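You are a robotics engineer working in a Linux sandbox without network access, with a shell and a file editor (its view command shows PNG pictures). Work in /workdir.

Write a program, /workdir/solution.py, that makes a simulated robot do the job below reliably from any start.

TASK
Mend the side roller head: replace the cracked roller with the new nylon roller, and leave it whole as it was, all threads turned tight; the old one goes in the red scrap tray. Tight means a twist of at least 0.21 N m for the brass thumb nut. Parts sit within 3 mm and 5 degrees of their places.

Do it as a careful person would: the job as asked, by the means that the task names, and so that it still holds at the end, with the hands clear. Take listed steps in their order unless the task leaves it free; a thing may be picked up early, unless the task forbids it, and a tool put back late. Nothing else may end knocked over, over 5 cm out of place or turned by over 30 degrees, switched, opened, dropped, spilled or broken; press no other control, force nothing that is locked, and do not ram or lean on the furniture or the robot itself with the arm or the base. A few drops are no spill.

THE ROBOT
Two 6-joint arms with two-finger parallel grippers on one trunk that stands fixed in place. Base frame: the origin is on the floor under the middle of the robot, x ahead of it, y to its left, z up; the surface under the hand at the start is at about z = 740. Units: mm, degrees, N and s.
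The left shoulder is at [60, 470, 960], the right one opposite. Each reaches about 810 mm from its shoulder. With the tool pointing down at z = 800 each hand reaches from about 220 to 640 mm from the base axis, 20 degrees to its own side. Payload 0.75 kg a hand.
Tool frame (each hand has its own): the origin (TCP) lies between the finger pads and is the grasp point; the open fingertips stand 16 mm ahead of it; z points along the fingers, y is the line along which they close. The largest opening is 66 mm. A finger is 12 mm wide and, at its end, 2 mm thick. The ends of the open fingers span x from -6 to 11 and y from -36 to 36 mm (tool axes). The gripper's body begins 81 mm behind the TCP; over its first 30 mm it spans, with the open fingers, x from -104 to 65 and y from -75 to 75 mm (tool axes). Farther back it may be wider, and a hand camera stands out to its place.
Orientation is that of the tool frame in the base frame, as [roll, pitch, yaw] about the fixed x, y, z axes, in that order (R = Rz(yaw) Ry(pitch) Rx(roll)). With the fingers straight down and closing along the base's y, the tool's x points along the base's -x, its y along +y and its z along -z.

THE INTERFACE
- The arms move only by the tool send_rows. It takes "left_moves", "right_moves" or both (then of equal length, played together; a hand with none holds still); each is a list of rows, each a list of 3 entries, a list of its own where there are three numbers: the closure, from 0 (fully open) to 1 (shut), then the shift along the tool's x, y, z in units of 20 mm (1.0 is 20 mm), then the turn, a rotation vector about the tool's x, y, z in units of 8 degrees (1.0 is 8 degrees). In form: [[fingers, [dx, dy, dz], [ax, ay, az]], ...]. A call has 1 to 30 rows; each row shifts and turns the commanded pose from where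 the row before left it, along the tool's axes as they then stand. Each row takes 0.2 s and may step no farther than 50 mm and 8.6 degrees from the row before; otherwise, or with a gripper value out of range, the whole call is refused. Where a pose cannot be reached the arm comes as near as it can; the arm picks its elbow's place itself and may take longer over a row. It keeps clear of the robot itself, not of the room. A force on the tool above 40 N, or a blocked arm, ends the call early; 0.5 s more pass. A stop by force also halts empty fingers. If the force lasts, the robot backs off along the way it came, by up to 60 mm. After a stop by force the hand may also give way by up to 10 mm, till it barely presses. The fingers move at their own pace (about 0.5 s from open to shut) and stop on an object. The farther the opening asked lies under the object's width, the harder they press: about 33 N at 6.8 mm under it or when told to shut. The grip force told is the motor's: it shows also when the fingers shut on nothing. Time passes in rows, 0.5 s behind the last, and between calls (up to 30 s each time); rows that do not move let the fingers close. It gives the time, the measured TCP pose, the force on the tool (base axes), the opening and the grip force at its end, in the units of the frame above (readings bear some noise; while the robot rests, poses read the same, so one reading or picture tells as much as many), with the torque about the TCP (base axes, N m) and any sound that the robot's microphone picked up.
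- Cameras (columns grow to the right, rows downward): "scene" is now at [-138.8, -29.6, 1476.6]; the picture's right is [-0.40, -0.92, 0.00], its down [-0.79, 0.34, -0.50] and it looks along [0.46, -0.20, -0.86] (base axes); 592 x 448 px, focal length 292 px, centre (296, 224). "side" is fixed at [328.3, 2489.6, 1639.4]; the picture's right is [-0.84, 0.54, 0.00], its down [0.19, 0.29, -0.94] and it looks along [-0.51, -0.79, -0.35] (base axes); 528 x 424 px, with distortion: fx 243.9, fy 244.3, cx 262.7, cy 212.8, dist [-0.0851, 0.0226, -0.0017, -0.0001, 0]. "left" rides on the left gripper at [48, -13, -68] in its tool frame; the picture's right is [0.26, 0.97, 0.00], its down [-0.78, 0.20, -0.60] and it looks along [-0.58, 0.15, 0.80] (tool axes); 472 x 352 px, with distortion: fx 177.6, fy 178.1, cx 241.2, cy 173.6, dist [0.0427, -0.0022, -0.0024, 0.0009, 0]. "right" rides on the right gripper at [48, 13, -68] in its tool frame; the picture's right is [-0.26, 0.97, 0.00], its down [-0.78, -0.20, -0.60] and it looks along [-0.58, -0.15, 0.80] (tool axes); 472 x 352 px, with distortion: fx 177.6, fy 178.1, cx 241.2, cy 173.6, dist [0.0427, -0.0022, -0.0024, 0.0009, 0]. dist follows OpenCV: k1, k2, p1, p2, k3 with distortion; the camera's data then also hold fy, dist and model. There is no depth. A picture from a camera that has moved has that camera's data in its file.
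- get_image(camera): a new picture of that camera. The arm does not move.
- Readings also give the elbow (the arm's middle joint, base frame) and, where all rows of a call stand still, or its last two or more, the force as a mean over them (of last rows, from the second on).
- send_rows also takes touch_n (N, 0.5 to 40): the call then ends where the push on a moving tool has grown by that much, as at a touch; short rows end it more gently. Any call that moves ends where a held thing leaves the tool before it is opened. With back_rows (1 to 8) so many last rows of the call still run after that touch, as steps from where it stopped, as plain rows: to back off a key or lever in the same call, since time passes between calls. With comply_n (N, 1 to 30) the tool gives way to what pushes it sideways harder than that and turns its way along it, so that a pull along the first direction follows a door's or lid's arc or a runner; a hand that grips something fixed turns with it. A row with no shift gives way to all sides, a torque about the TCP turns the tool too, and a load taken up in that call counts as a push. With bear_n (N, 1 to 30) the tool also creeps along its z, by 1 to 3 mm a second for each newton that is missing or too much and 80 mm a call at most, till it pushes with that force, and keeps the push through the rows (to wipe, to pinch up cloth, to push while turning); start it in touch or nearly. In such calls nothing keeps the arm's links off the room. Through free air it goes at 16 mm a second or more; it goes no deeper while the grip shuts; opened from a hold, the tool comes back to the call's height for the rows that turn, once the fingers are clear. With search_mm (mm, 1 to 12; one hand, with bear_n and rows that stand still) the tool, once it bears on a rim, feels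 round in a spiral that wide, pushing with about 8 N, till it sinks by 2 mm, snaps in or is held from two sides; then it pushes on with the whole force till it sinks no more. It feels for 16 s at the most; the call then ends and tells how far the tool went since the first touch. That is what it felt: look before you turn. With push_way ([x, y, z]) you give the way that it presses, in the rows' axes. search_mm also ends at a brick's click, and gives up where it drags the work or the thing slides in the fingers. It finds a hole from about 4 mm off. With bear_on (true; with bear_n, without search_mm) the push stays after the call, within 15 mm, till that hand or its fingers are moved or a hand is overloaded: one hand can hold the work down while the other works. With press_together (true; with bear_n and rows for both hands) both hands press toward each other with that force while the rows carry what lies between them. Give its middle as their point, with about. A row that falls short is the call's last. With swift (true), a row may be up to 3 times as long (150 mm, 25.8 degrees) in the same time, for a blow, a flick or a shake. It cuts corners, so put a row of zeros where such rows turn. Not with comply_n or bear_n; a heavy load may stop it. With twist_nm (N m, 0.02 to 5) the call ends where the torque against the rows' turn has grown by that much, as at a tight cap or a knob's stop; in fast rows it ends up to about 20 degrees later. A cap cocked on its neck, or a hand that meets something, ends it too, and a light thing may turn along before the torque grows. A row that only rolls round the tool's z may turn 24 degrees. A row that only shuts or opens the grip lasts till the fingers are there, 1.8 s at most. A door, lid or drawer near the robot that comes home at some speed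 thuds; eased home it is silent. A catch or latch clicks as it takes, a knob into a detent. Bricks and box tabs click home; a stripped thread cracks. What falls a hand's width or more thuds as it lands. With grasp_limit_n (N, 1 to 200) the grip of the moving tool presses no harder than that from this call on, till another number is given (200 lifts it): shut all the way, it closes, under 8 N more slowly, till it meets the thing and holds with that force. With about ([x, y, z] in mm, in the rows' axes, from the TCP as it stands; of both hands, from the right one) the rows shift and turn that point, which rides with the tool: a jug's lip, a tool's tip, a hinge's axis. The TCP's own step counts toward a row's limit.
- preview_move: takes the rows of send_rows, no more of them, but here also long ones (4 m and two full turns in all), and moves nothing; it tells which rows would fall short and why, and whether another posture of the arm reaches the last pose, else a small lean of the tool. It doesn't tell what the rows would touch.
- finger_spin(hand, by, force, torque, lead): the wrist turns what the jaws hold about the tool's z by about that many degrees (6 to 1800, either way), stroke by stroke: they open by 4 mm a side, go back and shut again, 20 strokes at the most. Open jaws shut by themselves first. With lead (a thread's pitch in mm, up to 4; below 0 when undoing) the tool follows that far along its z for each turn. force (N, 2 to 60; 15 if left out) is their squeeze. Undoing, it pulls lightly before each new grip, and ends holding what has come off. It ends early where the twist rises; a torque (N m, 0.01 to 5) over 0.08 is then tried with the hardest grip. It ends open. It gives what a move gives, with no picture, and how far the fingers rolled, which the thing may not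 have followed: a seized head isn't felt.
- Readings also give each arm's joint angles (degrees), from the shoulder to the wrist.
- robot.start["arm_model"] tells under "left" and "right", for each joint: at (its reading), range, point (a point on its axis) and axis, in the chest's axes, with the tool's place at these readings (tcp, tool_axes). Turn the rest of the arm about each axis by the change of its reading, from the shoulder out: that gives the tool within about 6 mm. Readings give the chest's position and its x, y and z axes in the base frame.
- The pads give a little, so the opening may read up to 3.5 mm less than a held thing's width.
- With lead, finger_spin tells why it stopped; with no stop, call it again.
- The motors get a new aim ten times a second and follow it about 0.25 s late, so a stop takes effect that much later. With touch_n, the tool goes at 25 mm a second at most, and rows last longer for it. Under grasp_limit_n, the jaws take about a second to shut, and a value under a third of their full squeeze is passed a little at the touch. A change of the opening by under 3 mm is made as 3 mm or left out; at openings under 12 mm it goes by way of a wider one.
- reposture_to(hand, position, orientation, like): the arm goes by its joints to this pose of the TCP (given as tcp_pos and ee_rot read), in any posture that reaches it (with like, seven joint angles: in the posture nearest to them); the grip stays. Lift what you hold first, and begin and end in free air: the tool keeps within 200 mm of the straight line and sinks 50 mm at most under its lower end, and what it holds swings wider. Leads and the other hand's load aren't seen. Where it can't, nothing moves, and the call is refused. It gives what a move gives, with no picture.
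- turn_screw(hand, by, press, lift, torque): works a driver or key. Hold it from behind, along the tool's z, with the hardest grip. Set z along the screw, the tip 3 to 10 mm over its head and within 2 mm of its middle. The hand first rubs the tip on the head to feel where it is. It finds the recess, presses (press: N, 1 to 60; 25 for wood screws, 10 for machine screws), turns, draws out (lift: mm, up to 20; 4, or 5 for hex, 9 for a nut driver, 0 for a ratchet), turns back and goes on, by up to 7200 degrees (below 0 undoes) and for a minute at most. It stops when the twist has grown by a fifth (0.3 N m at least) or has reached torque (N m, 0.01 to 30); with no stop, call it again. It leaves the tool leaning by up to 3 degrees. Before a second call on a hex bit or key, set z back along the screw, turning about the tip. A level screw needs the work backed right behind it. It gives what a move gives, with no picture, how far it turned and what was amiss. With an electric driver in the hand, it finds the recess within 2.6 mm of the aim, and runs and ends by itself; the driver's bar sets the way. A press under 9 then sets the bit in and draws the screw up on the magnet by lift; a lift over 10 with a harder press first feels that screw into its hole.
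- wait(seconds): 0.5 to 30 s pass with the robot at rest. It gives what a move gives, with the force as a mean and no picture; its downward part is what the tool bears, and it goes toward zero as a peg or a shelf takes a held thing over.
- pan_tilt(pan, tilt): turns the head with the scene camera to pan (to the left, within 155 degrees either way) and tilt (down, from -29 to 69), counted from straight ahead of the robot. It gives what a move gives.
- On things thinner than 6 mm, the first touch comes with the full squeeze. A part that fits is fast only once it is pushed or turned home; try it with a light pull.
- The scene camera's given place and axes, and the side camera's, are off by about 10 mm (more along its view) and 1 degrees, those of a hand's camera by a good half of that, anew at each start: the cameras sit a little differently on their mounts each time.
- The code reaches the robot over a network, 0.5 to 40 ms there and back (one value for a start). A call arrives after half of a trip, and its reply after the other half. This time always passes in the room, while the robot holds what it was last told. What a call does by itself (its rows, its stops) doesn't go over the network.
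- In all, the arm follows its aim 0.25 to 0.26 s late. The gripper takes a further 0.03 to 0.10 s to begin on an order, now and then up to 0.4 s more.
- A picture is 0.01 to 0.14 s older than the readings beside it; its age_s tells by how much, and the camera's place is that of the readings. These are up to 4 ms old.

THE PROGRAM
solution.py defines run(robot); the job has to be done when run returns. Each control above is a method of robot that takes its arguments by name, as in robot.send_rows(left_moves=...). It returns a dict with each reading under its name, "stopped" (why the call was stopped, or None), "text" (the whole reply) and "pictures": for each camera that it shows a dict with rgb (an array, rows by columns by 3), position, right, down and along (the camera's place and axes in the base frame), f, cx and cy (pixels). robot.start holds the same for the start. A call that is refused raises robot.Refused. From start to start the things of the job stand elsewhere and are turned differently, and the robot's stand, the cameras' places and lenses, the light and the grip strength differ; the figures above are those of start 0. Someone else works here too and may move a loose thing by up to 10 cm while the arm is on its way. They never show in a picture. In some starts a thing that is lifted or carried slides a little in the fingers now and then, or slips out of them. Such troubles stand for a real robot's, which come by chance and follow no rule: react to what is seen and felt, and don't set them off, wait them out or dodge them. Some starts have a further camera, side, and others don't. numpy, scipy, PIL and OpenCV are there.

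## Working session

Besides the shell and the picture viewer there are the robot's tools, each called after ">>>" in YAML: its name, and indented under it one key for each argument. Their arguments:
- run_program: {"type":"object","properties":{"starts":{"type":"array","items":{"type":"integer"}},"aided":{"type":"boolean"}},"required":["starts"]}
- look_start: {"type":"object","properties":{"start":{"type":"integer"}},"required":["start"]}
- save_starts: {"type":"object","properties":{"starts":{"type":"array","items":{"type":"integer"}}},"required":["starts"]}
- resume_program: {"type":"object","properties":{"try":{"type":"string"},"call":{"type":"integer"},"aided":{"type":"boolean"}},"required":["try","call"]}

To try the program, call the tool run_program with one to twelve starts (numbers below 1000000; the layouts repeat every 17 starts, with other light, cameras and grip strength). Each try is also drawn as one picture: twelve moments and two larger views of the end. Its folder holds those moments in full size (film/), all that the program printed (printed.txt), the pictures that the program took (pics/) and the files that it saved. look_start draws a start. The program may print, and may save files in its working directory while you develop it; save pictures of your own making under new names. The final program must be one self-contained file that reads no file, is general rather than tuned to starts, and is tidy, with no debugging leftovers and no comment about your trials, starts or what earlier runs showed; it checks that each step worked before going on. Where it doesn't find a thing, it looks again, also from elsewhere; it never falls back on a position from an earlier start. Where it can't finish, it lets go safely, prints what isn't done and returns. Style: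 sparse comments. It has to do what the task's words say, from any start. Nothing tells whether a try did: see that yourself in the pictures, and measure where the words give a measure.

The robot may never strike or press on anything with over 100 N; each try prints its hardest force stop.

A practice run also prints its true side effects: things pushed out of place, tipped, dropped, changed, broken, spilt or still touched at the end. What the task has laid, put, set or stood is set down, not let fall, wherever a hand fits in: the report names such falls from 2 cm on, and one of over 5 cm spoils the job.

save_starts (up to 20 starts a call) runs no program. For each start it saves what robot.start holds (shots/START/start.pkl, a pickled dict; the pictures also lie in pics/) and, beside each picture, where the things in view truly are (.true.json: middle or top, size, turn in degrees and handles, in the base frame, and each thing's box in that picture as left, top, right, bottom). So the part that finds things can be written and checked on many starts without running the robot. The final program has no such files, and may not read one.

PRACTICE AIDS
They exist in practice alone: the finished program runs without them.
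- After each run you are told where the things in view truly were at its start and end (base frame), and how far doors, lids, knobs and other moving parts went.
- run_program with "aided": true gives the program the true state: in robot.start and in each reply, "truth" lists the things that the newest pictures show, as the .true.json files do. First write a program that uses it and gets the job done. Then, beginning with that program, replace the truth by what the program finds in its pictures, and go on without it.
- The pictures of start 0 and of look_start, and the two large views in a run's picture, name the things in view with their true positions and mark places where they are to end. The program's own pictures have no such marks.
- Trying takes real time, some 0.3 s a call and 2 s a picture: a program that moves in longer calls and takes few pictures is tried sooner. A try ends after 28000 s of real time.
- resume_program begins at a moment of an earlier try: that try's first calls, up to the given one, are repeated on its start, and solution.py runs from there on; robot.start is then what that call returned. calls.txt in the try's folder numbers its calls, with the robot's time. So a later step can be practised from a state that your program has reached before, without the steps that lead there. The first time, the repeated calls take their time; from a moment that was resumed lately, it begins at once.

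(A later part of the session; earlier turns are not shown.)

```bash
cd /workdir && cat src/c_arm.py
```

```text
# ---------------------------------------------------------------- arms

JOINTS = [0, 1, 3, 4, 5, 6]
FRICTION = np.array([.08, .5, .2, .1, .1, .1])
OFFSETS = (1.2, 1.5, 2.5, 3, 3, 2)
WOBBLE = (.7, .7, .7, .2, .2, .15)
SPAN = 594.
PLAY = spread(*np.ones(6), *np.zeros(12))
STILL = np.zeros(6)


def pointing(lean):
    """The tool's turn in an upright frame: down, with its back leaning toward that frame's x."""
    return frame(rot([0, lean, 0]) @ rot([180, 0, 0]))


def lean_in(held):
    """The tool's lean in the frame of a part that has this pose in the tool."""
    return np.degrees(np.arctan2(-held[0, 2], -held[2, 2]))


class Arm:
    """One arm. Poses that go in and out are those of the true tool, in the head's frame."""

    def __init__(self, robot, side):
        self.robot, self.side = robot, side
        start, model = robot.start, robot.start['arm_model'][side]
        self.chest = from_axes(start['chest axes'], start['chest position'])
        self.axes = unit(np.array(model['axis'])[JOINTS])
        self.points, self.zero, self.limits = (np.array(model[k])[JOINTS] for k in ('point', 'at', 'range'))
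        self.tool = from_axes(model['tool_axes'], model['tcp'])
        self.closure, self.lag = 0., np.zeros(6)
        self.load = self.held = self.pinch = None
        self.head, self.errors = shift(z=BENCH_Z), np.zeros(12)
        self.cov = spread(*OFFSETS, *WOBBLE, 1e-3, 1e-3, 3, .3, .3, 1e-3)
        self.note(start)
        self.seen_at = self.q
        self.given = self.mount = inv(self.kinematics(self.q)[0]) @ View(start['pictures'][side], 0).read

    def note(self, reply):
        self.reply, side = reply, self.side
        r, p, y = reply[side + '_ee_rot']
        read = frame(rot([0, 0, y]) @ rot([0, p, 0]) @ rot([r, 0, 0]), reply[side + '_tcp_pos'])
        self.q = self.solve(read, np.array(reply[side + '_joint angles'])[JOINTS])
        self.width = reply[side + '_width']

    def kinematics(self, q):
        T, axes, points = self.chest, [], []
        for axis, point, angle in zip(self.axes, self.points, q - self.zero):
            axes.append(T[:3, :3] @ axis)
            points.append(apply(T, point))
            T = T @ turn_about(point, axis * angle)
        T, axes = T @ self.tool, np.array(axes)
        return T, np.vstack([np.radians(np.cross(axes, T[:3, 3] - points)).T, axes.T])

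    def solve(self, goal, q):
        for _ in range(30):
            T, J = self.kinematics(q)
            d = gap(T, goal)
            if abs(d).max() < .005:
                break
            step = np.linalg.solve(J.T @ J + 1e-4 * np.eye(6), J.T @ d)
            q = q + step / max(1, abs(step).max() / 15)
        return q

    def pose(self, q=None, errors=None):
        errors = self.errors if errors is None else errors
        return inv(self.head) @ nudge(self.kinematics((self.q if q is None else q) + errors[:6])[0], errors[6:])

    def joints(self, pose, near):
        q = self.solve(nudge(self.head @ pose, -self.errors[6:]), near + self.errors[:6]) - self.errors[:6]
        inside = (q > self.limits[:, 0]).all() and (q < self.limits[:, 1]).all()
        if not inside or abs(gap(self.pose(q), pose)).max() > .5:
            raise Failed(f'the {self.side} arm does not reach {pose[:3, 3].round()}')
        return q

    def shoulder(self):
        return apply(inv(self.head) @ self.chest, self.points[1])

    def stretch(self, pose):
        wrist = apply(inv(self.tool), self.points[4])
        return np.linalg.norm(apply(pose, wrist) - self.shoulder())

    def suits(self, pose):
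        """Whether the arm takes the pose with its elbow and wrist well bent."""
        if not 265 < self.stretch(pose) <= SPAN:
            return False
        try:
            q = self.joints(pose, self.zero * [1, 1, 1, 0, 1, 0])
        except Failed:
            return False
        return abs(q[3]) < 95 and 25 < q[4] < 118 and abs(q[5]) < 160

    def within_reach(self, pose):
        """The pose, shifted toward the shoulder or away from it as far as the arm's length demands."""
        step = 3 * unit((self.shoulder() - pose[:3, 3])[:2])
        for _ in range(150):
            stretch = self.stretch(pose)
            if 255 < stretch < SPAN - 5:
                break
            pose = shift(*step * np.sign(stretch - 400)) @ pose
        return pose

    def facing(self, point):
        """An upright frame at the point whose x axis points to the shoulder."""
        return shift(*point) @ yawed(bearing(self.shoulder() - point))

    def vantage(self, point, distance, lean=20):
        return self.within_reach(self.facing(point) @ pointing(lean) @ shift(z=-distance))

    def lean_for(self, part, pose, height):
        """The least lean with which the arm holds the part at that height over the pose."""
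        above = shift(z=height - pose[2, 3]) @ pose
        return next((lean for lean in range(46) if self.stretch(above @ part.grasp(lean)) <= SPAN), 90)

    # ---- seeing

    def look(self):
        view = View(self.robot.get_image(camera=self.side)['pictures'][self.side], self.width)
        view.q = self.q = self.solve(view.read @ inv(self.given), self.q)
        view.hide_fingers(self.mount)
        return view

    def camera(self, view, errors=None):
        return self.pose(view.q, errors) @ self.mount

    def expect(self, view):
        """Let the local part of the error model fade; give the head's pose in the camera and its slopes."""
        keep = np.exp(-np.linalg.norm((view.q - self.seen_at) / (12, 12, 20, 30, 30, 80)))
        fade = np.r_[np.ones(6), np.full(6, keep), np.ones(6)]
        self.errors, self.cov, self.seen_at = self.errors * fade[:12], self.cov * np.outer(fade, fade), view.q
        self.cov[6:12, 6:12] += spread(*WOBBLE) * (1 - keep ** 2 * .9)
        camera = self.camera(view)
        A = [untwist(camera @ inv(self.camera(view, self.errors + d))) * 100 for d in np.eye(12) / 100]
        return inv(camera), np.c_[np.array(A).T, np.eye(6)]

    def learn(self, x, cov, A):
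        """Take in that the head shows twisted by x from where it was expected, with covariance cov."""
        S = A @ self.cov @ A.T
        gain = self.cov @ A.T @ np.linalg.inv(S)
        step = gain @ x
        self.errors, self.head = self.errors + step[:12], self.head @ twist(step[12:])
        self.cov = self.cov - gain @ (S - cov) @ gain.T

    def anchor(self, view, T):
        """Take the head to stand where this picture has it, at pose T in the camera."""
        found = upright(self.camera(view) @ T)
        self.head = self.head @ shift(z=-found[2, 3]) @ found
        self.cov[12:, 12:] += spread(40, 40, 0, 0, 0, 10)
        expected, A = self.expect(view)
        self.learn(untwist(inv(expected) @ T), spread(2, 2, 3, .7, .7, .5), A)

    # ---- moving

    def rows(self, rows, **options):
        """Send rows of (shift, turn) in the tool's axes. True if the move was stopped early."""
        moves = [[self.closure, (np.array(d[:3]) / 20).tolist(), (np.array(d[3:]) / 8).tolist()] for d in rows]
        for i in range(0, len(moves), 30):
            self.note(self.robot.send_rows(**{self.side + '_moves': moves[i:i + 30]}, **options))
            stopped = ''.join(str(why or '') for key, why in self.reply.items() if key.startswith('stopped'))
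            if stopped:
                self.lag = np.zeros(6)
            if 'left the tool' in stopped or self.load and self.width < self.pinch - 7:
                raise Failed(f'a part has slipped in the {self.side} hand')
            if stopped:
                return True
        return False

    def steps(self, aims):
        """The rows that lead from the first set of joint angles through the others."""
        poses, rows = [self.kinematics(q)[0] for q in aims], []
        for before, after in zip(poses, poses[1:]):
            d = untwist(inv(before) @ after)
            n = int(max(np.linalg.norm(d[:3]) / 49, np.linalg.norm(d[3:]) / 8.5)) + 1
            rows += [np.r_[d[:3] @ rot(d[3:] * i / n), d[3:]] / n for i in range(n)]
        return rows

    def follow(self, poses, lead=5, origin=None, first=(), **options):
        """Run through the poses, one a row, leading each joint by its friction. True if stopped early.

        With an origin the rows count from there and take no notice of the readings."""
        q, lag = self.q if origin is None else self.joints(origin, self.q), self.lag
        aims = [q + lag]
        for pose in poses:
            before, q = q, self.joints(pose, q)
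            lag = np.clip(lag + (q - before) * lead, -FRICTION, FRICTION)
            aims.append(q + lag)
        if self.rows(list(first) + self.steps(aims), **options):
            return True
        behind = aims[-1] - self.q
        behind[1] += (behind[2] - lag[2]) / 2
        stuck = (abs(aims[-1] - aims[0]) < 3 * FRICTION) & (origin is None)
        self.lag = np.where(stuck, np.clip(behind, -FRICTION, FRICTION), lag)
        return False

    def split(self, pose):
        """Position, lean and roll of a pose. The roll counts from where the wrist is in the middle of its range."""
        lean = unit(np.cross(pose[:3, 2], UP)) * tilt(pose @ pointing(0))
        ahead = bearing(self.shoulder() - pose[:3, 3]) % 360
        return np.r_[pose[:3, 3], lean[:2], ahead + wrapped(bearing(rot(-lean) @ pose[:3, 0]) - ahead)]

    def between(self, start, goal, step):
        """Poses in even steps from the start to the goal, both included."""
        a, b = self.split(start), self.split(goal)
        n = int(max(np.linalg.norm((b - a)[:3]) / step, np.linalg.norm((b - a)[3:]) / 7)) + 1
        return [frame(rot([*c[3:5], 0]), c[:3]) @ yawed(c[5]) @ pointing(0) for c in np.linspace(a, b, n + 1)]

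    def go(self, *goals, step=25., **options):
        """Move through the goals; the hand leans a little for one that lies just too far. True if stopped early."""
        poses = [self.pose()]
        for goal in goals:
            while SPAN + 8 < self.stretch(goal) < SPAN + 35:
                goal = turn_about(apply(goal, [0, 0, 10]), self.facing(goal[:3, 3])[:3, 1] / 2) @ goal
            poses += self.between(poses[-1], goal, step)[1:]
        return self.follow(poses[1:], **options)

    def tip(self):
        return self.held if self.load else shift(z=16)

    def fine_rates(self, q):
        """Elbow and wrist rates for a unit shift of the tip along x, y and z and a unit turn about the vertical."""
        here = self.pose(q) @ self.tip()
        J = np.array([gap(here, self.pose(q + d) @ self.tip()) * 100 for d in np.eye(6)[2:] / 100]).T
        return np.vstack([np.zeros((2, 4)), np.linalg.inv(J[[0, 1, 2, 5]])])

    def above(self, goal, height):
        """The pose from which a glide ends at the goal with the tool as it should stand."""
        q = self.joints(goal, self.q)
        for _ in range(4):
            q = q + self.fine_rates(q)[:, 2] * height / 4
        return self.pose(q)

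    def miss(self, goal):
        return gap(self.pose() @ self.tip(), goal @ self.tip())[[0, 1, 2, 5]]

    def trim(self, way):
        """Shift the tip a little along x, y and z and turn it about the vertical. True if stopped early.

        Waist and shoulder stick the most, so they keep still: the elbow lowers the hand, the wrist aims it."""
        step = self.fine_rates(self.q) @ way
        return self.rows(self.steps([self.q + self.lag + step * share for share in (0, .4, 1)]))

    def glide(self, goal, short=0.):
        """Come down to the goal, or to so much above it. False if something is in the way."""
        for _ in range(16):
            x, y, z, yaw = self.miss(goal)
            if (-z < short + 1.2 or self.trim([.7 * x, .7 * y, np.clip(z + short, -5, -2), .7 * yaw])
                    or self.reply[self.side + '_ft_force'][2] > 14):
                break
        return -self.miss(goal)[2] < short + 3

    def grip(self, width):
        self.closure = float(np.clip(1 - width / 66, 0, 1))
        self.rows([STILL] * 2)
        return self.width

    def take_on(self, part, held):
        """Count the part as the load. The jaws have centred it and set it square."""
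        self.load, self.held = part, shift(held[0, 3], 0, held[2, 3]) @ inv(pointing(lean_in(held)))
        self.pinch, part.on_head = self.width, False

    def pinches(self):
        return self.width > 66 * (1 - self.closure) + 4

    def holds(self, part):
        return part.width - 6 < self.width < 2 * part.shape.hi[1] + 5

    def twist_felt(self):
        return -self.kinematics(self.q)[0][:3, 2] @ self.reply[self.side + '_moment']
```

```bash
cd /workdir && sed -n 1,470p src/d_job.py
```

```text
# ---------------------------------------------------------------- parts

PITCH = 1.25
THREAD_TOP = 112.
TIGHT, FIRM = .29, .38
OVER_HEAD, OVER_BENCH = 134., 50.
LEANS = range(-39, 46, 6)
HEAD = Box((-28, -113, 0), (28, 113, 121))
FOOT = Box((-42, -150, 0), (42, 150, 16))
LEAFLET = Box((0, -400, 0), (200, 400, 300))
BACK = 115.
PLATFORM = Box((-300, -700, 50), (190, 700, 92))
TRAY_WALLS = ([Box((x, -70, 0), (x + 3, 70, 30)) for x in (-60, 57)]
              + [Box((-60, y, 0), (60, y + 3, 30)) for y in (-70, 67)])
AIMS = [(-170, -350), (-170, -150), (-160, 50), (-160, 230), (-100, 400), (20, -420), (40, -200), (50, 0), (50, 200)]


def brass(r, g, b):
    return (r > 1.9 * b) & (g > 1.45 * b) & (g > .58 * r) & (r > 1.1 * g)


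def red(r, g, b):
    return (r > 1.9 * g) & (r > 1.9 * b) & (g < 1.4 * b)


def golden(r, g, b):
    return (g > 1.4 * b) & (r < 1.8 * g)


def yellowed(r, g, b):
    return (g > 1.15 * b) & (r < 1.6 * g)


def grey(r, g, b):
    return (r < 1.3 * b) & (b < 1.3 * r)


def dark(r, g, b):
    return grey(r, g, b) & (g < 1.15)


def white(r, g, b):
    return grey(r, g, b) & (g > 1.08)


def gripper(width):
    """Points on the hull of the fingers, the gripper's body and the camera, in the tool frame."""
    fingers = [(x, side * min(width / 2 + 2 + .43 * back, 75), 16 - back) for back in range(0, 100, 12)
               for side in (-1, 1) for x in (-2 - .37 * back, 3, 8 + .2 * back)]
    body = np.mgrid[-104:66:13, -75:76:15, -111:-80:30].reshape(3, -1).T
    camera = np.mgrid[35:66:15, -36:37:12, -55:-54].reshape(3, -1).T
    return np.vstack([fingers, body, camera])


class Part:
    """A part with its seat, the top of its post and its present pose.

    Standing, it is gripped with the fingertips `tips` above its foot, where it is `width` wide. Fallen over, it
    is gripped at the height `belt`; on its side it tilts by `side`. `looks` tests its colour against the bench's."""

    def __init__(self, name, shape, seat, rim, looks, tips, width, belt, side):
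        self.name, self.shape, self.seat, self.rim, self.looks = name, shape, seat, rim, looks
        self.tips, self.width, self.belt, self.side = tips, width, belt, side
        self.pose, self.on_head = seat, True
        self.opening = min(2 * shape.hi[1] + 20, 66)

    def grasp(self, lean):
        return shift(z=self.tips + 6) @ pointing(lean) @ shift(z=-10)

    def hold_for(self, pose, along, yaw, lean):
        """The tool's pose for shoving the part."""
        x, y, z = middle(self.shape, pose @ shift(along))
        return shift(x, y, max(z - 3, 11)) @ yawed(yaw) @ pointing(lean) @ shift(z=-10)

    def hull(self):
        return np.vstack([circle(self.shape.hi[0], height)[0][::3] for height in (0, self.shape.hi[2])])

    def ways_to_lie(self):
        on_side = [yawed(yaw) @ lying(self.shape, self.side) for yaw in range(0, 360, 30)]
        return [shift(), lying(self.shape, 180)] + on_side

    def settled(self, pose):
        """The pose split into an upright frame on the ground and the nearest attitude in which the part rests."""
        angle = min((0, self.side, 180), key=lambda angle: abs(angle - tilt(pose)))
        attitude = lying(self.shape, angle)
        centre = middle(self.shape, pose) - middle(self.shape, attitude)
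        return shift(*centre) @ yawed(bearing(pose[:, 2 if angle == self.side else 0])), attitude

    def axis(self, pose):
        """The level direction across which the jaws have to close; None if any will do."""
        return bearing(pose[:, 2]) if 30 < tilt(pose) < 150 else None

    def on_edge(self, pose):
        return False

    def least_tilt(self, held):
        """The tilt nearest to upright at which the part can be set down from this grip and will not fall back."""
        angle = np.clip(lean_in(held), LEANS[0], LEANS[-1]) - lean_in(held)
        return angle if abs(angle) < 28 else np.sign(angle) * (max(abs(angle), self.side) if abs(angle) < 108 else 180)


class Bar(Part):
    """A long part that is gripped across its width."""

    def hull(self):
        x, y, z = self.shape.hi
        return np.array([(a, b, c) for a in np.linspace(-x, x, 12) for b in (-y, y) for c in (0, z)])

    def settled(self, pose):
        return shift(*middle(self.shape, pose - shift())) @ yawed(self.axis(pose)), shift()

    def axis(self, pose):
        return bearing(pose[:, 0])

    def on_edge(self, pose):
        return abs(pose[2, 1]) > .25


def thumb_nut(name, y):
    return Part(name, NUT, shift(0, y, 105), POSTS[y], golden, tips=4, width=29, belt=10.5, side=90)


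def tie_bar():
    seat = shift(z=93) @ yawed(-90)
    return Bar('tie bar', BAR, seat, max(POSTS.values()), grey, tips=4, width=28, belt=10, side=180)


def steel_roller(y):
    return Part('steel roller', STEEL, shift(0, y, 64), POSTS[y], dark, tips=8, width=45.5, belt=22, side=77)


def nylon_roller(y):
    return Part('nylon roller', NYLON, shift(0, y, 24), POSTS[y], white, tips=27, width=42, belt=7, side=107)


class Strokes:
    """Turns a nut stroke by stroke, with the fingertips at a steady height over the tie bar.

    A nearly upright hand just rolls. One that has to lean swings about the post, in short strokes.
    Angles count clockwise from the middle of a stroke."""

    def __init__(self, arm, nut):
        self.arm, self.nut = arm, nut
        pose = arm.facing(nut.seat[:3, 3] + (9 - nut.tips) * UP)
        lean = arm.lean_for(nut, pose, pose[2, 3] + 5)
        self.rolls = lean <= 6
        self.grasp = pose @ nut.grasp(lean if self.rolls else arm.lean_for(nut, pose @ yawed(45), pose[2, 3] + 5))
        self.axis, self.half = (self.grasp[:3, 2], 160) if self.rolls else (-UP, 45)

    def pose(self, angle):
        return turn_about(apply(self.grasp, [0, 0, 10]), self.axis * angle) @ self.grasp

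    def angle(self):
        return gap(self.grasp, self.arm.pose())[3:] @ self.axis

    def swing(self, start, end, pace=24, press=0., arch=0., **options):
        """Set the fingers, then turn the hand between two angles. True if stopped early."""
        if self.rolls:
            n = int(abs(end - start) / pace) + 1
            return self.arm.rows([STILL] + [np.array([0, 0, press, 0, 0, end - start]) / n] * n, **options)
        poses = [shift(z=arch * np.sin(np.pi * t ** .7) - press * t) @ self.pose(start + (end - start) * t)
                 for t in np.linspace(0, 1, int(abs(end - start) / 7.5) + 2)]
        return self.arm.follow(poses[1:], origin=poses[0], first=[STILL], **options)

    def swing_open(self, angle):
        """A leaning hand sags as the arm draws in, so it goes back in an arch."""
        self.arm.closure, start = 1 - 42 / 66, self.angle()
        if self.swing(start, angle, arch=abs(angle - start) / 13, twist_nm=.2):
            raise Failed(f'the fingers have caught on something beside the {self.nut.name}')
        self.centre(angle)

    def centre(self, angle):
        for allowed in (2, 4, 4):
            miss = self.arm.miss(self.pose(angle)) * [1, 1, 1, 0]
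            if np.linalg.norm(miss) > allowed:
                self.arm.trim(.6 * miss)

    def stroke(self, start, end, **options):
        """Go back to the start with open fingers and turn the nut to the end. True if stopped early."""
        arm, nut = self.arm, self.nut
        self.swing_open(start)
        arm.closure = 1 - 18 / 66
        if self.swing(start, end, **options):
            arm.grip(42)
            self.centre(self.angle())
            return True
        if not arm.holds(nut):
            raise Failed(f'the fingers find no hold on the {nut.name}')
        height = np.clip(nut.pose[2, 3] + (start - end) / 360 * PITCH, nut.seat[2, 3], THREAD_TOP)
        nut.pose = shift(z=height - nut.seat[2, 3]) @ nut.seat
        return False

    def undo(self, turns):
        """Ends in the middle of a stroke, with the nut gripped."""
        for _ in range(int(np.ceil((360 * turns - self.half) / (2 * self.half)))):
            self.stroke(self.half, -self.half)
        self.stroke(self.half, 0)

    def run_down(self):
        """Turn the nut until it binds: the first turn with a light push, the last ones slowly."""
        for turned in range(0, 9 * 360, 2 * self.half):
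            pace = 24 if self.nut.pose[2, 3] > self.nut.seat[2, 3] + 2.5 else 8
            if self.stroke(-self.half, self.half, pace=pace, press=2 * (turned < 360), twist_nm=.15):
                return

    def tighten(self):
        """Turn on in small steps until the nut is firm, and let go. Gives the twist that it has taken."""
        self.stroke(-30, -22)
        felt = [0]
        while len(felt) < 15 and felt[-1] < FIRM:
            self.arm.rows([np.r_[0, 0, 0, -4 * self.arm.pose()[2, :3]], STILL])
            felt.append(self.arm.twist_felt())
        self.swing_open(0)
        return max(felt)


# ---------------------------------------------------------------- the job

class Job:
    def __init__(self, robot):
        self.robot = robot
        self.arms = self.left, self.right = Arm(robot, 'left'), Arm(robot, 'right')
        self.nuts = [thumb_nut('right thumb nut', min(POSTS)), thumb_nut('left thumb nut', max(POSTS))]
        self.bar = tie_bar()
        self.steels, self.nylons = [steel_roller(y) for y in POSTS], [nylon_roller(y) for y in POSTS]
        self.parts = self.nylons + self.steels + [self.bar] + self.nuts
        self.tray = self.active = None

    # ---- seeing

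    def head_bodies(self, but=None):
        return [(BASE, shift())] + AXLES + [(p.shape, p.pose) for p in self.parts if p.on_head and p is not but]

    def platform(self, arm):
        return PLATFORM, inv(arm.head) @ shift(z=BENCH_Z)

    def loose_bodies(self, arm, but=None):
        parts = [(p.shape, p.pose) for p in self.parts if not p.on_head and p not in (but, arm.load)]
        return parts + [self.platform(arm)]

    def covers(self, arm, T, part=None):
        """What may hide the part, or else the head, in a picture that has the head at pose T."""
        bodies = self.loose_bodies(arm, part) + (self.head_bodies(part) if part else [])
        held = [(arm.load.shape, inv(arm.mount) @ arm.held)] if arm.load else []
        return held + [(shape, T @ pose) for shape, pose in bodies]

    def observe(self, arm):
        """Take a picture; measure the held part and correct the arm's model from what shows of the head."""
        view = arm.look()
        if arm.load:
            self.measure_load(arm, view)
        T, A = arm.expect(view)
        for slide, cov in ((0, arm.cov), (14, arm.cov + PLAY)):
            fit = Fit(view, T, A @ cov @ A.T, self.head_bodies(), self.covers(arm, T), slide)
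            view.anchored = fit.quality > .6 and fit.count > (120 if slide else 60) and fit.surprise < 7
            if view.anchored:
                arm.cov = cov
                arm.learn(fit.x, fit.cov, A)
                break
        view.T = inv(arm.camera(view))
        return view

    def measure_load(self, arm, view):
        """Look for the held part where it was, then where it may have slid or tipped to."""
        yaw = .5 if arm.load.shape is BAR else .01
        slid = [twist([0, 0, z, roll, 0, 0]) @ arm.held for z in (0, 10) for roll in (0, -25, 25)]
        for guesses, slide, cov in (([arm.held], 0, spread(1.5, 1, 1.5, 2, 4, yaw)),
                                    (slid, 24, spread(5, 2, 5, 6, 10, yaw))):
            fit = max((Fit(view, inv(arm.mount) @ guess, cov, [(arm.load.shape, shift())], slide=slide)
                       for guess in guesses), key=lambda fit: fit.quality)
            if fit.quality > .55:
                arm.held = arm.mount @ fit.T
                return

    def calibrate(self, arm):
        """Measure where the hand camera really sits."""
        for aim in ((380, 250), (330, 330), (420, 200)):
            self.travel(arm, arm.vantage([aim[0], aim[1] * np.sign(arm.shoulder()[1]), 0], 260, 10))
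            views = []
            for width in (18, 66):
                arm.grip(width)
                views.append(arm.look())
            arm.mount, quality = find_mount(views, arm.given)
            if quality > .8:
                return
        raise Failed(f'the {arm.side} camera does not make out its fingers')

    def find_head(self, arm, aims):
        """Look for two brass nuts at the right distance with the head's outline under them."""
        for aim in aims:
            self.travel(arm, arm.vantage([*aim, 60], 280, 28))
            view = arm.look()
            T, eye = inv(arm.camera(view)), arm.camera(view)[:3, 3]
            nuts = [view.on_plane(T, blob.mean(0), 118) for blob in view.blobs(brass, 25)[:8]]
            for p, q in combinations(nuts, 2):
                row = (q - p) * np.sign(q[1] - p[1])
                if not 130 < np.linalg.norm(row) < 220:
                    continue
                centre = eye + ((p + q) / 2 - eye) * 170 / np.linalg.norm(row)
                fit = Fit(view, T @ shift(*centre) @ yawed(bearing(row) - 90), spread(5, 5, 8, 3, 3, 3),
                          [(shape, shift(z=-118) @ pose) for shape, pose in self.head_bodies()],
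                          reaches=(8, 6, 4, 3, 2, 2))
                if fit.quality > .55:
                    arm.anchor(view, fit.T @ shift(z=-118))
                    self.travel(arm, arm.vantage([0, 0, 60], 200, 25))
                    view = self.observe(arm)
                    if view.anchored:
                        return view
                    raise Failed(f'the {arm.side} camera has lost sight of the head')
        raise Failed('the roller head is not to be seen')

    def find_cracked(self, view):
        """The post whose nylon roller has yellowed."""
        yellow = []
        for roller in self.nylons:
            uv = outline(view, view.T @ roller.seat, [(NYLON, shift())], self.covers(self.right, view.T, roller))[1]
            r, g, b = np.median(view.colours((uv + uv.mean(0)) / 2), 0) if len(uv) > 10 else np.ones(3)
            yellow.append((r + g) / (2 * b))
        if max(yellow) < 1.2 * np.median(yellow):
            raise Failed('none of the rollers looks cracked')
        return int(np.argmax(yellow))

    def find_tray(self, arm):
        aims = [(0, -230), (0, -380), (-130, -300), (0, 230), (-180, 0)]
        aims = aims if self.tray is None else [self.tray[:2, 3]] + aims
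        for _ in range(8):
            self.travel(arm, arm.vantage([*aims.pop(0), 0], 230, 20))
            view = self.observe(arm)
            for blob in view.blobs(red, 400)[:2]:
                centre, sides, angle = cv2.minAreaRect(view.on_plane(view.T, blob, 22)[:, :2].astype(np.float32))
                if 105 < min(sides) < 150 and 125 < max(sides) < 175:
                    self.tray = shift(*centre) @ yawed(angle + 90 * (sides[0] > sides[1]))
                    return
                if 50 < min(sides) and max(sides) < 200 and np.hypot(*centre) < 500:
                    aims.insert(0, np.array(centre) + 25 * unit(centre - arm.shoulder()[:2]))
            if not aims:
                break
        raise Failed('the scrap tray is not to be seen')

    def colours_around(self, arm, view, place):
        points = apply(view.T @ place, np.vstack([circle(r, 0)[0] for r in (15, 30, 45)]))
        uv = view.pixels(points)
        return view.colours(uv[view.shows(uv) & ~covered(points, self.covers(arm, view.T))]) + 5

    def fit_part(self, arm, view, part, guess, slide):
        """How strongly the loose part shows near the guess, and its pose there.

        Toward the leaflet and the other things on the bench, the fit has to be better. The bar counts for more
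        with each hole that shows, and for less on edge, where its thin side fits any single line."""
        ground, covers = part.settled(guess)[0], self.covers(arm, view.T, part)
        rocks = (12 if part.on_edge(guess) else .3, 8) if part.shape is BAR else (2, 2)
        cov = spread(5, 5, 5, *rocks, .01 if part.axis(guess) is None else 8)
        bodies = [(part.shape, inv(ground) @ guess)]
        fit = Fit(view, view.T @ ground, cov, bodies, covers, slide)
        least = .68 if guess[0, 3] > BACK or guess[1, 3] > 350 else .6 if tilt(guess) < 45 else .45
        if (fit.quality < least or fit.count < .4 * len(silhouette(fit.T, bodies))
                or part.looks(*tints(view, fit.uv).T).mean() < .3):
            return 0, guess
        pose = inv(view.T) @ fit.T @ inv(ground) @ guess
        holes = view.holes_seen(view.T @ pose, covers) if part.shape is BAR else []
        ground, attitude = part.settled(pose)
        if abs(tilt(attitude) - tilt(pose)) < 4:
            pose = ground @ attitude
        if sum(holes) < len(holes) / 2 or not self.may_lie(arm, part, pose):
            return 0, guess
        return fit.evidence * (1 + sum(holes)) / (2 if part.on_edge(guess) else 1), pose

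    def may_lie(self, arm, part, pose):
        """Whether the part would rest on something there, and not inside another thing."""
        hull = apply(pose, part.hull())
        others = [(BASE, shift())] + [(p.shape, p.pose) for p in self.parts if p is not part]
        free = clearance([middle(part.shape, pose)], others) > min(part.shape.hi[1:]) / 5
        raised = hull[hull[:, 2] > hull[:, 2].mean() - 25]
        rests = part.settled(pose)[0][2, 3] < 14 or pose[0, 3] < 80 and self.room(arm, raised, part) < 14
        return free and rests and hull[:, 2].min() > -14 and pose[0, 3] < 260

    def fit_any_way(self, arm, view, part, guess, slide):
        """As fit_part, but the part may turn out to lie in another way than guessed."""
        if part.shape is BAR:
            others = [(pose, 0) for pose in self.bar_poses(arm, view) if apart(pose, guess) < 130]
        else:
            others = [(part.settled(guess)[0] @ way, slide) for way in part.ways_to_lie()]
        return max((self.fit_part(arm, view, part, *start) for start in [(guess, slide)] + others),
                   key=lambda fit: fit[0])

    def spot(self, arm, part, guess, fit):
        """Take a picture from close by. True if the part shows near the guess."""
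        evidence, pose = fit(arm, self.observe(arm), part, guess, 18)
        if evidence > 200:
            part.pose = pose
        return evidence > 200

    def bar_poses(self, arm, view):
        """Poses for the bar that lay its holes on dark specks: flat, on edge, leaning or on top of the head."""
        slopes = [(14 + 1.3 * abs(rise), rise) for rise in range(-60, 61, 12)]
        covers = self.covers(arm, view.T, self.bar)
        for height, rise in slopes + list(product((105, 120), (-24, -12, 0, 12, 24))):
            a, b = (view.on_plane(view.T, view.specks, z) for z in (height, height + rise))
            for i, j in np.argwhere((abs(np.linalg.norm(a[:, None] - b, axis=2) - 85) < 5) & (a[:, :1] < 200)):
                x = unit(b[j] - a[i])
                y = unit(np.cross(UP, x))
                for roll in range(-90, 91, 30) if height < 20 else (0,):
                    pose = frame(np.c_[x, y, np.cross(x, y)] @ rot([roll, 0, 0]), a[i]) @ shift(z=-12)
                    if view.holes_seen(view.T @ pose, covers).sum() > 1 and self.may_lie(arm, self.bar, pose):
                        yield pose

    def sightings(self, arm, part):
        """Take a picture from afar. Gives the poses where the part seems to lie, on the bench or on the head."""
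        view = self.observe(arm)
        if part.shape is BAR:
            fits = [self.fit_part(arm, view, part, pose, 0) for pose in self.bar_poses(arm, view)]
        else:
            places = [shift(x, y) for x in range(-300, 251, 50) for y in range(-600, 501, 50)]
            places += [shift(0, y, z) for y in range(-100, 101, 50) for z in (16, 64, 105)]
            nodes = [place @ way for place in places for way in part.ways_to_lie() if apart(place, inv(view.T)) < 380]
            fits = [self.fit_any_way(arm, view, part, guess, 6)
                    for guess in sweep(view, view.T, part.shape, nodes, self.covers(arm, view.T, part))]
        return distinct(part.shape, [fit for fit in fits if fit[0] > 200])

    def viewpoint(self, arm, part, pose):
        """A hand, this one if it can, and its pose for a close, slanting and open view of the part."""
        point, near = middle(part.shape, pose), 140 if part.shape is BAR else 85
        ways = product(self.arms, (near, near + 50, near + 120), (20, 10, 0, -20, -35), range(-120, 121, 20))
        ways = sorted(ways, key=lambda way: 60 * (way[0] is not arm) + way[1] / 2 - way[2] + abs(way[3]) / 3)
        for hand, far, lean, yaw in ways:
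            tool = hand.facing(point) @ yawed(yaw) @ pointing(lean) @ shift(z=-far)
            T = inv(tool @ hand.mount)
            if (hand.stretch(tool) > 300 and self.room(hand, apply(tool, gripper(66))) > 20 and hand.suits(tool)
                    and covered(apply(T @ pose, part.hull()), self.covers(hand, T, part)).mean() < .3):
                return hand, tool
        return arm, arm.vantage(point, 250, 3)

    def locate(self, arm, part):
        """Look closely at the loose part's last place, then all around, and closely at whatever may be it."""
        last = part.pose[:2, 3]
        guesses, ruled_out = [part.pose], []
        aims = [last + 50 * unit(arm.shoulder()[:2] - last)] + sorted(AIMS, key=lambda aim: np.hypot(*aim - last))
        while guesses or aims:
            if guesses:
                hand, tool = self.viewpoint(arm, part, guesses[0])
                self.travel(hand, tool)
                if self.spot(hand, part, guesses.pop(0), self.fit_any_way):
                    return
            else:
                point = np.r_[aims.pop(0), 0]
                hand = arm if arm.stretch(arm.facing(point) @ pointing(20)) < SPAN else self.nearer(part, shift(*point))
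                self.travel(hand, hand.vantage(point, 270, 3))
                guesses = [pose for pose in self.sightings(hand, part)
                           if sum(apart(pose, other) < 20 for other in ruled_out) < 2][:3]
                ruled_out += guesses
        raise Failed(f'the {part.name} is not to be seen')

    def pose_on_post(self, arm, view, part):
        """The part's pose if it shows on its post, straight or cocked; else None."""
        straight = [shift(z=z) @ part.seat for z in np.arange(0, part.rim - part.seat[2, 3], 6)]
        cocked = [pose @ frame(rot(v)) for pose in straight[-4:] for v in 15 * circle(1, 0)[0][::4]]
        for guesses, play, lean in ((straight, .7, 1), (cocked * (part.shape is not BAR), 2, 6)):
            cov = spread(play, play, 3, lean, lean, .5 if part.shape is BAR else .01)
            fits = [Fit(view, view.T @ guess, cov, [(part.shape, shift())], self.covers(arm, view.T, part))
                    for guess in guesses]
            for fit in sorted(fits, key=lambda fit: -fit.quality)[:1]:
                if fit.quality > .55 and apart(inv(view.T) @ fit.T, part.seat) < 2 + 2 * play:
                    return inv(view.T) @ fit.T

    def check_post(self, arm, part):
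        """Look whether the part is on its post. True if it sits right down on its seat."""
        for distance, lean in ((110, 35), (150, 45)):
            self.travel(arm, arm.vantage(part.seat[:3, 3] * [1, 1, 0] + 100 * UP, distance, lean))
```

```bash
cd /workdir && sed -n 470,940p src/d_job.py
```

```text
            self.travel(arm, arm.vantage(part.seat[:3, 3] * [1, 1, 0] + 100 * UP, distance, lean))
            pose = self.pose_on_post(arm, self.observe(arm), part)
            if pose is not None:
                seated = pose[2, 3] < part.seat[2, 3] + 2.5 and tilt(pose) < 5
                part.pose, part.on_head = part.seat if seated else pose, True
                return seated
        part.on_head = False
        return False

    # ---- planning

    def room(self, arm, points, but=None):
        """The least distance from the points to the things around. The leaflet leans back behind all the parts."""
        back = max(BACK, *(p.pose[0, 3] + 30 for p in self.parts))
        things = [(FOOT, shift()), (LEAFLET, frame(rot([0, 27, 0]), (back, 0, 0))), self.platform(arm)]
        things += [(Box((-8, -8, 0), (8, 8, top)), shift(0, y)) for y, top in POSTS.items()]
        things += [(p.shape, p.pose) for p in self.parts if p is not but] + [(wall, self.tray) for wall in TRAY_WALLS]
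        return clearance(points, things)

    def turned(self, arm, part, pose):
        """An upright pose of the part, turned toward the arm as far as the part's symmetry allows."""
        ahead = arm.facing(pose[:3, 3])
        return ahead @ yawed(wrapped(bearing(pose[:, 0]) - bearing(ahead[:, 0]), 180) if part.shape is BAR else 0)

    def nearer(self, part, pose):
        return min(self.arms, key=lambda arm: arm.stretch(self.turned(arm, part, pose) @ part.grasp(0)))

    def ease(self, arm, part, grasp):
        """The room that the open hand has at a grasp; none if the arm is ill placed for it."""
        room = self.room(arm, apply(grasp, gripper(part.opening)), part)
        return room if room and arm.suits(shift(z=20) @ grasp) else 0

    def grips(self, arm, part, pose, leans):
        """The hand's yaws and leans with which a loose part can be lifted; none under the platform or on edge."""
        if part.on_edge(pose) or apply(arm.head @ pose, part.hull())[:, 0].min() < PLATFORM.hi[0] + 5:
            return []
        axis, ahead = part.axis(pose), bearing(arm.shoulder() - pose[:3, 3])
        yaws = range(-125, 126, 25) if axis is None else [wrapped(axis - ahead), wrapped(axis - ahead + 180)]
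        return list(product(yaws, leans))

    def grasp_for(self, arm, part, pose, grip):
        """The tool's pose for that grip, with the fingertips clear of the ground."""
        yaw, lean = grip
        point = apply(pose, [0, 0, part.tips + 6 if tilt(pose) < 30 else part.belt])
        yaw += bearing(arm.shoulder() - point)
        if part.axis(pose) is not None:
            yaw += wrapped(part.axis(pose) - yaw, 180)
        grasp = shift(*point) @ yawed(yaw) @ pointing(lean) @ shift(z=-10)
        sunk = part.settled(pose)[0][2, 3] + 1 - apply(grasp, [(-2, 0, 16), (8, 0, 16)])[:, 2].min()
        return shift(z=max(sunk, 0)) @ grasp

    def tilt_after(self, arm, part, pose, grip):
        return abs(part.least_tilt(inv(self.grasp_for(arm, part, pose, grip)) @ pose))

    def plain_grip(self, arm, part, pose, least=0):
        """A grip with which this hand can go on to fit the part; None if it has to be moved or stood up first."""
        grips = sorted(self.grips(arm, part, pose, range(least, least + 17, 2)), key=lambda g: g[1] + abs(g[0]) / 5)
        return next((grip for margin in (12, 6) for grip in grips
                     if tilt(pose) < 6 and self.ease(arm, part, self.grasp_for(arm, part, pose, grip)) > margin), None)

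    def any_grip(self, part):
        """The hand and grip that bring the loose part nearest to upright; None if it cannot be lifted."""
        pose = part.pose
        choices = [(arm, grip) for arm in self.arms for grip in self.grips(arm, part, pose, LEANS)]
        choices.sort(key=lambda c: 2 * self.tilt_after(c[0], part, pose, c[1]) + abs(c[1][1]) + abs(c[1][0]) / 5)
        return next(((arm, grip) for margin in (10, 5) for arm, grip in choices
                     if self.ease(arm, part, self.grasp_for(arm, part, pose, grip)) > margin), None)

    def any_hold(self, part):
        """A hand and a way to get its fingers around the part, if only askew or off its middle."""
        turns = range(0, 360, 180 if part.shape is BAR else 30)
        alongs = range(-90, 91, 30) if part.shape is BAR else (0,)
        holds = product(alongs, [(part.axis(part.pose) or 0) + turn for turn in turns], LEANS)
        holds = sorted(holds, key=lambda hold: abs(hold[0]) / 3 + abs(hold[2]))
        for margin in (10, 5, 1):
            for hold, arm in product(holds, self.arms):
                grasp = part.hold_for(part.pose, *hold)
                if self.ease(arm, part, grasp) > margin and arm.suits(grasp @ shift(z=-55)):
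                    return arm, hold
        raise Failed(f'the {part.name} lies where no hand can take it')

    def serves(self, arm, part, place, users):
        """Whether the work can go on from that place: the users take the part there, or this hand tips it further."""
        ground, attitude = part.settled(place)
        pose = ground @ attitude
        if tilt(pose) < 1:
            return all(user.lean_for(part, self.turned(user, part, pose), 100) <= 5
                       and self.plain_grip(user, part, pose) for user in users)
        return any(self.tilt_after(arm, part, pose, grip) < tilt(pose) - 45
                   and self.ease(arm, part, self.grasp_for(arm, part, pose, grip)) > 16
                   for grip in self.grips(arm, part, pose, (LEANS[0], LEANS[-1])))

    def free_places(self, arm, part, users):
        """Poses on the bench for the held part, roomy ones first. The far right is kept for the bar."""
        attitude = lying(part.shape, part.least_tilt(arm.held))
        yaws, right = ((0,), -300) if part.shape is BAR else (range(-100, 101, 25), -120)
        near = shift(-110, right if arm is self.right else 200)
        for first, around, margin in ((right, 45, 18), (-360, 22, 8)):
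            grid = [(shift(x, y), yaw) for x in range(-215, -79, 15) for y in range(first, 301, 20) for yaw in yaws]
            for spot, yaw in sorted(grid, key=lambda entry: apart(entry[0], near) + abs(entry[1]) / 3):
                place = self.turned(arm, part, spot @ yawed(90)) @ yawed(yaw) @ attitude
                if (self.room(arm, apply(place, part.hull()), part) > around
                        and self.ease(arm, part, place @ inv(arm.held)) > margin
                        and self.serves(arm, part, place, users)):
                    yield place

    # ---- moving

    def park(self, arm):
        side = np.sign(arm.shoulder()[1])
        self.travel(arm, arm.facing(apply(inv(arm.head), [260, 350 * side, BENCH_Z + 260])) @ pointing(0))
        self.active = None

    def travel(self, arm, goal):
        """Go up, across and down to the goal. A load is carried low where nothing tall is near."""
        if self.active not in (None, arm):
            self.park(self.active)
        self.active = arm
        hull = np.vstack([gripper(arm.width)] + ([apply(arm.held, arm.load.hull())] if arm.load else []))
        path = []
        for pose in arm.between(arm.pose(), goal, 24):
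            points = apply(pose, hull)
            tall = (HEAD.distance(points * [1, 1, 0]) < 40) | (apply(arm.head, points)[:, 0] < PLATFORM.hi[0] + 10)
            rise = (np.where(tall | (not arm.load), OVER_HEAD, OVER_BENCH) - points[:, 2]).max()
            path.append(arm.within_reach(shift(z=rise) @ pose) if rise > 0 else pose)
        if arm.go(*path, goal):
            raise Failed(f'the {arm.side} arm has met something on its way')

    def clasp(self, arm, part):
        """Shut the fingers on the part. False if they do not hold it."""
        arm.grip(0)
        if arm.holds(part):
            arm.take_on(part, inv(arm.pose()) @ part.pose)
        else:
            arm.grip(part.opening)
        return arm.load is part

    def let_go(self, arm, pose, on_head=False):
        part, arm.load = arm.load, None
        part.pose, part.on_head = pose, on_head
        arm.grip(part.opening)

    def rise(self, arm, height):
        arm.go(arm.within_reach(shift(z=height) @ arm.pose()), step=12)

    def reach_for(self, arm, part, grasp):
        """Bring the open fingers down around a part on the head."""
        over = max(part.rim, part.pose[2, 3] + part.shape.hi[2]) - apply(grasp, [0, 0, 16])[2]
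        self.travel(arm, arm.within_reach(shift(z=over + 50) @ grasp))
        arm.grip(part.opening)
        self.observe(arm)
        arm.go(shift(z=max(over + 12, 24)) @ grasp, step=12)
        if not self.observe(arm).anchored:
            raise Failed(f'the {arm.side} camera has lost sight of the head')
        arm.go(arm.above(grasp, 20), step=8, lead=1)
        if not arm.glide(grasp):
            raise Failed(f'something is in the way of the {part.name}')

    def draw_off(self, arm, part):
        """Lift the held part straight up off its post."""
        pose = upright(arm.pose() @ arm.held)
        clear = shift(*(part.seat - pose)[:2, 3], part.rim + 14 - pose[2, 3]) @ pose @ inv(arm.held)
        for _ in range(4):
            arm.go(clear, step=6)
            if (arm.pose() @ arm.held)[2, 3] > part.rim + 6:
                self.observe(arm)
                return
        self.let_go(arm, part.seat, True)
        raise Failed(f'the {part.name} does not come off its post')

    def take_off(self, arm, part):
        band = shift(z=part.tips + 10)
        pose = self.turned(arm, part, part.pose @ band) @ inv(band)
        lean = arm.lean_for(part, pose, part.rim + 20)
        for _ in range(3):
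            self.reach_for(arm, part, pose @ part.grasp(lean))
            if self.clasp(arm, part):
                return self.draw_off(arm, part)
        raise Failed(f'the fingers find no hold on the {part.name}')

    def close_in(self, arm, part, plan, back):
        """Bring the open fingers around a loose part, from so far back. The plan gives the grasp for its pose.

        False if the part is not where it was seen, or if something is in the way."""
        before = part.pose
        self.travel(arm, shift(*back) @ plan(before))
        arm.grip(part.opening)
        if not self.spot(arm, part, before, self.fit_part) or apart(before, part.pose) > 12:
            return False
        grasp = plan(part.pose)
        arm.go(shift(*back / 2) @ grasp, step=8, lead=1)
        arm.go(grasp, step=5, lead=1, touch_n=12)
        return arm.miss(grasp)[2] > -5

    def pick_up(self, arm, part, grip):
        """True if the loose part comes up in the fingers."""
        if not (self.close_in(arm, part, lambda pose: self.grasp_for(arm, part, pose, grip), 40 * UP)
                and self.clasp(arm, part)):
            return False
        pose = arm.pose() @ arm.held
        for _ in range(3):
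            arm.go(shift(z=30) @ (upright(pose) if part.shape is BAR else pose) @ inv(arm.held), step=10)
            if (arm.pose() @ arm.held)[2, 3] > pose[2, 3] + 10:
                self.observe(arm)
                return True
        self.let_go(arm, pose)
        return False

    def shove(self, part):
        """Slide a part along the bench to where there is most room. A bar that stands on edge is pushed over."""
        arm, hold = self.any_hold(part)
        back = -55 * part.hold_for(part.pose, *hold)[:3, 2]

        def room_after(way):
            return sum(min(self.ease(arm, part, shift(*way * far) @ arm.pose()),
                           self.room(arm, apply(part.pose, part.hull()) + way * far, part)) for far in (15, 30, 45, 60))

        def slide(ways, far):
            before = arm.pose()
            arm.go(shift(*far * max(ways, key=room_after)) @ before, step=6, lead=1, touch_n=15)
            part.pose = shift(*(arm.pose() - before)[:2, 3]) @ part.pose

        if self.close_in(arm, part, lambda pose: part.hold_for(pose, *hold), back):
            width = arm.grip(0)
            slide(circle(1, 0)[0], 60)
            arm.grip(part.opening)
            if part.shape is BAR and width < 20:
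                self.rise(arm, 21 - (arm.pose() @ arm.tip())[2, 3])
                slide([arm.pose()[:3, 1], -arm.pose()[:3, 1]], 45)
        arm.go(shift(*back) @ arm.pose(), step=10)

    def lower(self, arm, pose, within=2.):
        """Lower the held part toward the pose until it bears on something; give its height over the pose."""
        height = (arm.pose() @ arm.held)[2, 3] - pose[2, 3]
        for _ in range(6):
            touched = arm.go(shift(z=-8) @ pose @ inv(arm.held), step=4, lead=0, touch_n=4)
            before, height = height, (arm.pose() @ arm.held)[2, 3] - pose[2, 3]
            if touched and height < within or before - height < 1:
                break
        return height

    def set_down(self, arm, place, ground=None, slack=9):
        """Stand the held part at the place. False if the ground there has another colour or lies higher."""
        self.travel(arm, shift(z=45) @ place @ inv(arm.held))
        view = self.observe(arm)
        if ground and ground(*self.colours_around(arm, view, place).T).mean() < .85:
            return False
        arm.go(shift(z=6 + slack) @ place @ inv(arm.held), step=10)
        if self.lower(arm, place, 4) > slack:
            self.rise(arm, 30)
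            return False
        self.let_go(arm, arm.pose() @ arm.held)
        self.rise(arm, 45)
        return True

    def put_aside(self, arm, users=()):
        """A part that touches down early at one place after another hangs lower in the fingers than thought."""
        part = arm.load
        taken = []
        for place in self.free_places(arm, part, users):
            if any(apart(place, other) < 50 for other in taken):
                continue
            if self.set_down(arm, place, slack=9 + 8 * len(taken)):
                return
            taken.append(place)
        raise Failed(f'there is no room on the bench for the {part.name}')

    def slip_on(self, arm, part, rest):
        """Put the held part over its post and lower it to the height where it rests."""
        seat, enough = self.turned(arm, part, part.seat), max(2, (part.rim - rest) / 10)
        rim, bottom = shift(z=part.rim - seat[2, 3]) @ seat, shift(z=rest - seat[2, 3]) @ seat
        aside = shift(y=-2 * arm.mount[1, 3] * (part.shape is BAR))
        for _ in range(4):
            self.travel(arm, arm.within_reach(shift(z=45) @ rim @ inv(arm.held) @ aside))
            self.observe(arm)
            arm.go(arm.above(rim @ inv(arm.held), 26), step=10)
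            if not self.observe(arm).anchored:
                continue
            arm.glide(rim @ inv(arm.held), 4)
            height = self.lower(arm, bottom)
            for _ in range(3):
                if height < enough:
                    break
                arm.rows([STILL] * 5, bear_n=5, search_mm=3, push_way=(-arm.pose()[2, :3]).tolist())
                before, height = height, self.lower(arm, bottom)
                if before - height < 2 or apart(arm.pose() @ arm.held, seat) > 8:
                    break
            if height < enough and apart(arm.pose() @ arm.held, seat) < 8:
                return
            self.draw_off(arm, part)
        raise Failed(f'the {part.name} does not go onto its post')

    def reach_for_nut(self, arm, nut):
        """The hand stops a little high, as it settles once the wrist turns."""
        strokes = Strokes(arm, nut)
        self.reach_for(arm, nut, shift(z=4) @ strokes.grasp)
        return strokes

    def unscrew(self, arm, nut):
        strokes = self.reach_for_nut(arm, nut)
        for turns in (max(THREAD_TOP - nut.pose[2, 3], 0) / PITCH + .7, 1, 1, 2, 2):
            strokes.undo(turns)
            before = arm.pose()
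            arm.go(shift(z=24) @ before, step=5, touch_n=10)
            if arm.pose()[2, 3] > before[2, 3] + 6:
                arm.take_on(nut, inv(before) @ nut.pose)
                return self.draw_off(arm, nut)
        raise Failed(f'the {nut.name} does not come off')

    def screw_down(self, arm, nut):
        """True if the nut has taken the twist."""
        strokes = self.reach_for_nut(arm, nut)
        strokes.run_down()
        felt = strokes.tighten()
        self.rise(arm, 45)
        return felt > TIGHT

    # ---- the steps

    def make_handy(self, arm, part, least=0):
        """Find a loose part, and move it or tip it until it stands where this hand can take it. Gives that grip."""
        for _ in range(8):
            self.locate(arm, part)
            grip = self.plain_grip(arm, part, part.pose, least)
            if grip:
                return grip
            helper, grip = self.any_grip(part) or (None, None)
            if helper is None:
                self.shove(part)
            elif self.pick_up(helper, part, grip):
                self.put_aside(helper, [arm])
        raise Failed(f'the {part.name} does not come to stand within reach')

    def take(self, arm, part, least=0):
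        if part.on_head:
            return self.unscrew(arm, part) if part.shape is NUT else self.take_off(arm, part)
        if not any(self.pick_up(arm, part, self.make_handy(arm, part, least)) for _ in range(5)):
            raise Failed(f'the fingers find no hold on the {part.name}')

    def lay_ready(self, part):
        """Get the part off the head and onto a free place where the hand that is to fit it can take it."""
        arm = self.nearer(part, part.seat)
        if not part.on_head:
            self.make_handy(arm, part)
            if self.room(arm, apply(part.pose, part.hull()), part) > 20 and not self.in_tray(part):
                return
        self.take(arm, part)
        self.put_aside(arm, [arm])

    def in_tray(self, part):
        return (abs(middle(part.shape, inv(self.tray) @ part.pose)) < (50, 60, 40)).all()

    def scrap(self, part):
        arm = self.nearer(part, part.seat)
        if not part.on_head:
            self.locate(arm, part)
            if self.in_tray(part):
                return
        self.find_tray(arm)
        self.take(arm, part)
        if not self.set_down(arm, arm.facing(self.tray[:3, 3] + 4 * UP), red):
            raise Failed('the scrap tray is not free below the hand')
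        self.locate(arm, part)
        if not self.in_tray(part):
            raise Failed(f'the {part.name} is not in the scrap tray')

    def fit_on(self, part):
        arm = self.nearer(part, part.seat)
        rest = THREAD_TOP if part.shape is NUT else part.seat[2, 3]
        if not part.on_head or part.pose[2, 3] > rest + 2.5 or tilt(part.pose) > 5:
            self.take(arm, part, arm.lean_for(part, self.turned(arm, part, part.seat), part.rim + 26))
            self.slip_on(arm, part, rest)
            self.let_go(arm, shift(z=rest - part.seat[2, 3]) @ part.seat, True)
            self.rise(arm, part.rim + 45 - rest - part.tips)
        tight = part.shape is not NUT or self.screw_down(arm, part)
        if not self.check_post(arm, part):
            if part.shape is NUT and part.on_head and tight:
                self.unscrew(arm, part)
            raise Failed(f'the {part.name} does not sit on its seat')
        if not tight:
            raise Failed(f'the {part.name} is not tight')

    def survey(self):
        self.calibrate(self.left)
        self.calibrate(self.right)
        view = self.find_head(self.right, [(470, -80), (470, -200), (450, 50), (380, -120), (560, -120), (470, -320)])
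        post = self.find_cracked(view)
        self.old, self.new, self.steel = self.nylons[post], nylon_roller(list(POSTS)[post]), self.steels[post]
        self.old.name, self.old.looks = 'cracked roller', yellowed
        self.new.name, self.new.on_head, self.new.pose = 'new nylon roller', False, shift(-100, 200)
        self.find_tray(self.right)
        self.left.head = self.right.head
        self.find_head(self.left, [(0, 0), (0, -70), (-50, 40), (50, -20)])
        self.parts.append(self.new)

    def steps(self):
        right_nut, left_nut = self.nuts
        return [('lay the new roller ready', self.lay_ready, self.new),
                ('take off the left thumb nut', self.lay_ready, left_nut),
                ('take off the right thumb nut', self.lay_ready, right_nut),
                ('take off the tie bar', self.lay_ready, self.bar),
                ('take off the steel roller', self.lay_ready, self.steel),
                ('put the cracked roller in the scrap tray', self.scrap, self.old),
                ('fit the new roller', self.fit_on, self.new),
                ('refit the steel roller', self.fit_on, self.steel),
                ('refit the tie bar', self.fit_on, self.bar),
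                ('refit and tighten the right thumb nut', self.fit_on, right_nut),
                ('refit and tighten the left thumb nut', self.fit_on, left_nut)]

    # ---- troubles

    def free_hand(self):
        """Set down what the working hand still holds, or note where it lost it, and bring the hand clear."""
        arm = self.active
        if arm is None:
            return
        part, arm.load = arm.load, None
        arm.rows([STILL] * 3)
        if part and arm.pinches():
            arm.load, arm.pinch = part, arm.width
            return self.put_aside(arm)
        if part:
            below = upright(arm.pose() @ arm.held)
            part.pose = shift(z=-below[2, 3]) @ below
        arm.grip(arm.width + 10)
        self.rise(arm, max(OVER_HEAD + 10 - (arm.pose() @ arm.tip())[2, 3], 5))
        arm.grip(66)

    def attempt(self, step, *parts):
        """Do a step. After a failure, look whether its part is on its post and try again."""
        for tries in range(6):
            try:
                if tries:
                    self.free_hand()
                    for part in parts:
                        if apart(part.pose, part.seat) < 40:
                            self.check_post(self.nearer(part, part.seat), part)
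                return step(*parts)
            except (Failed, self.robot.Refused) as failure:
                trouble = failure
        raise trouble

    def withdraw(self):
        self.free_hand()
        if self.active:
            self.park(self.active)


def run(robot):
    job, steps = Job(robot), None
    try:
        job.attempt(job.survey)
        steps = job.steps()
        while steps:
            job.attempt(*steps[0][1:])
            steps.pop(0)
        print('The roller is replaced and the head is whole again.')
    except (Failed, robot.Refused) as trouble:
        left = '; '.join(step[0] for step in steps) if steps else 'the whole job'
        print(f'Stopped because {trouble}. Not done: {left}.')
    try:
        job.attempt(job.withdraw)
    except (Failed, robot.Refused) as trouble:
        print(f'The hands are not clear because {trouble}.')
```

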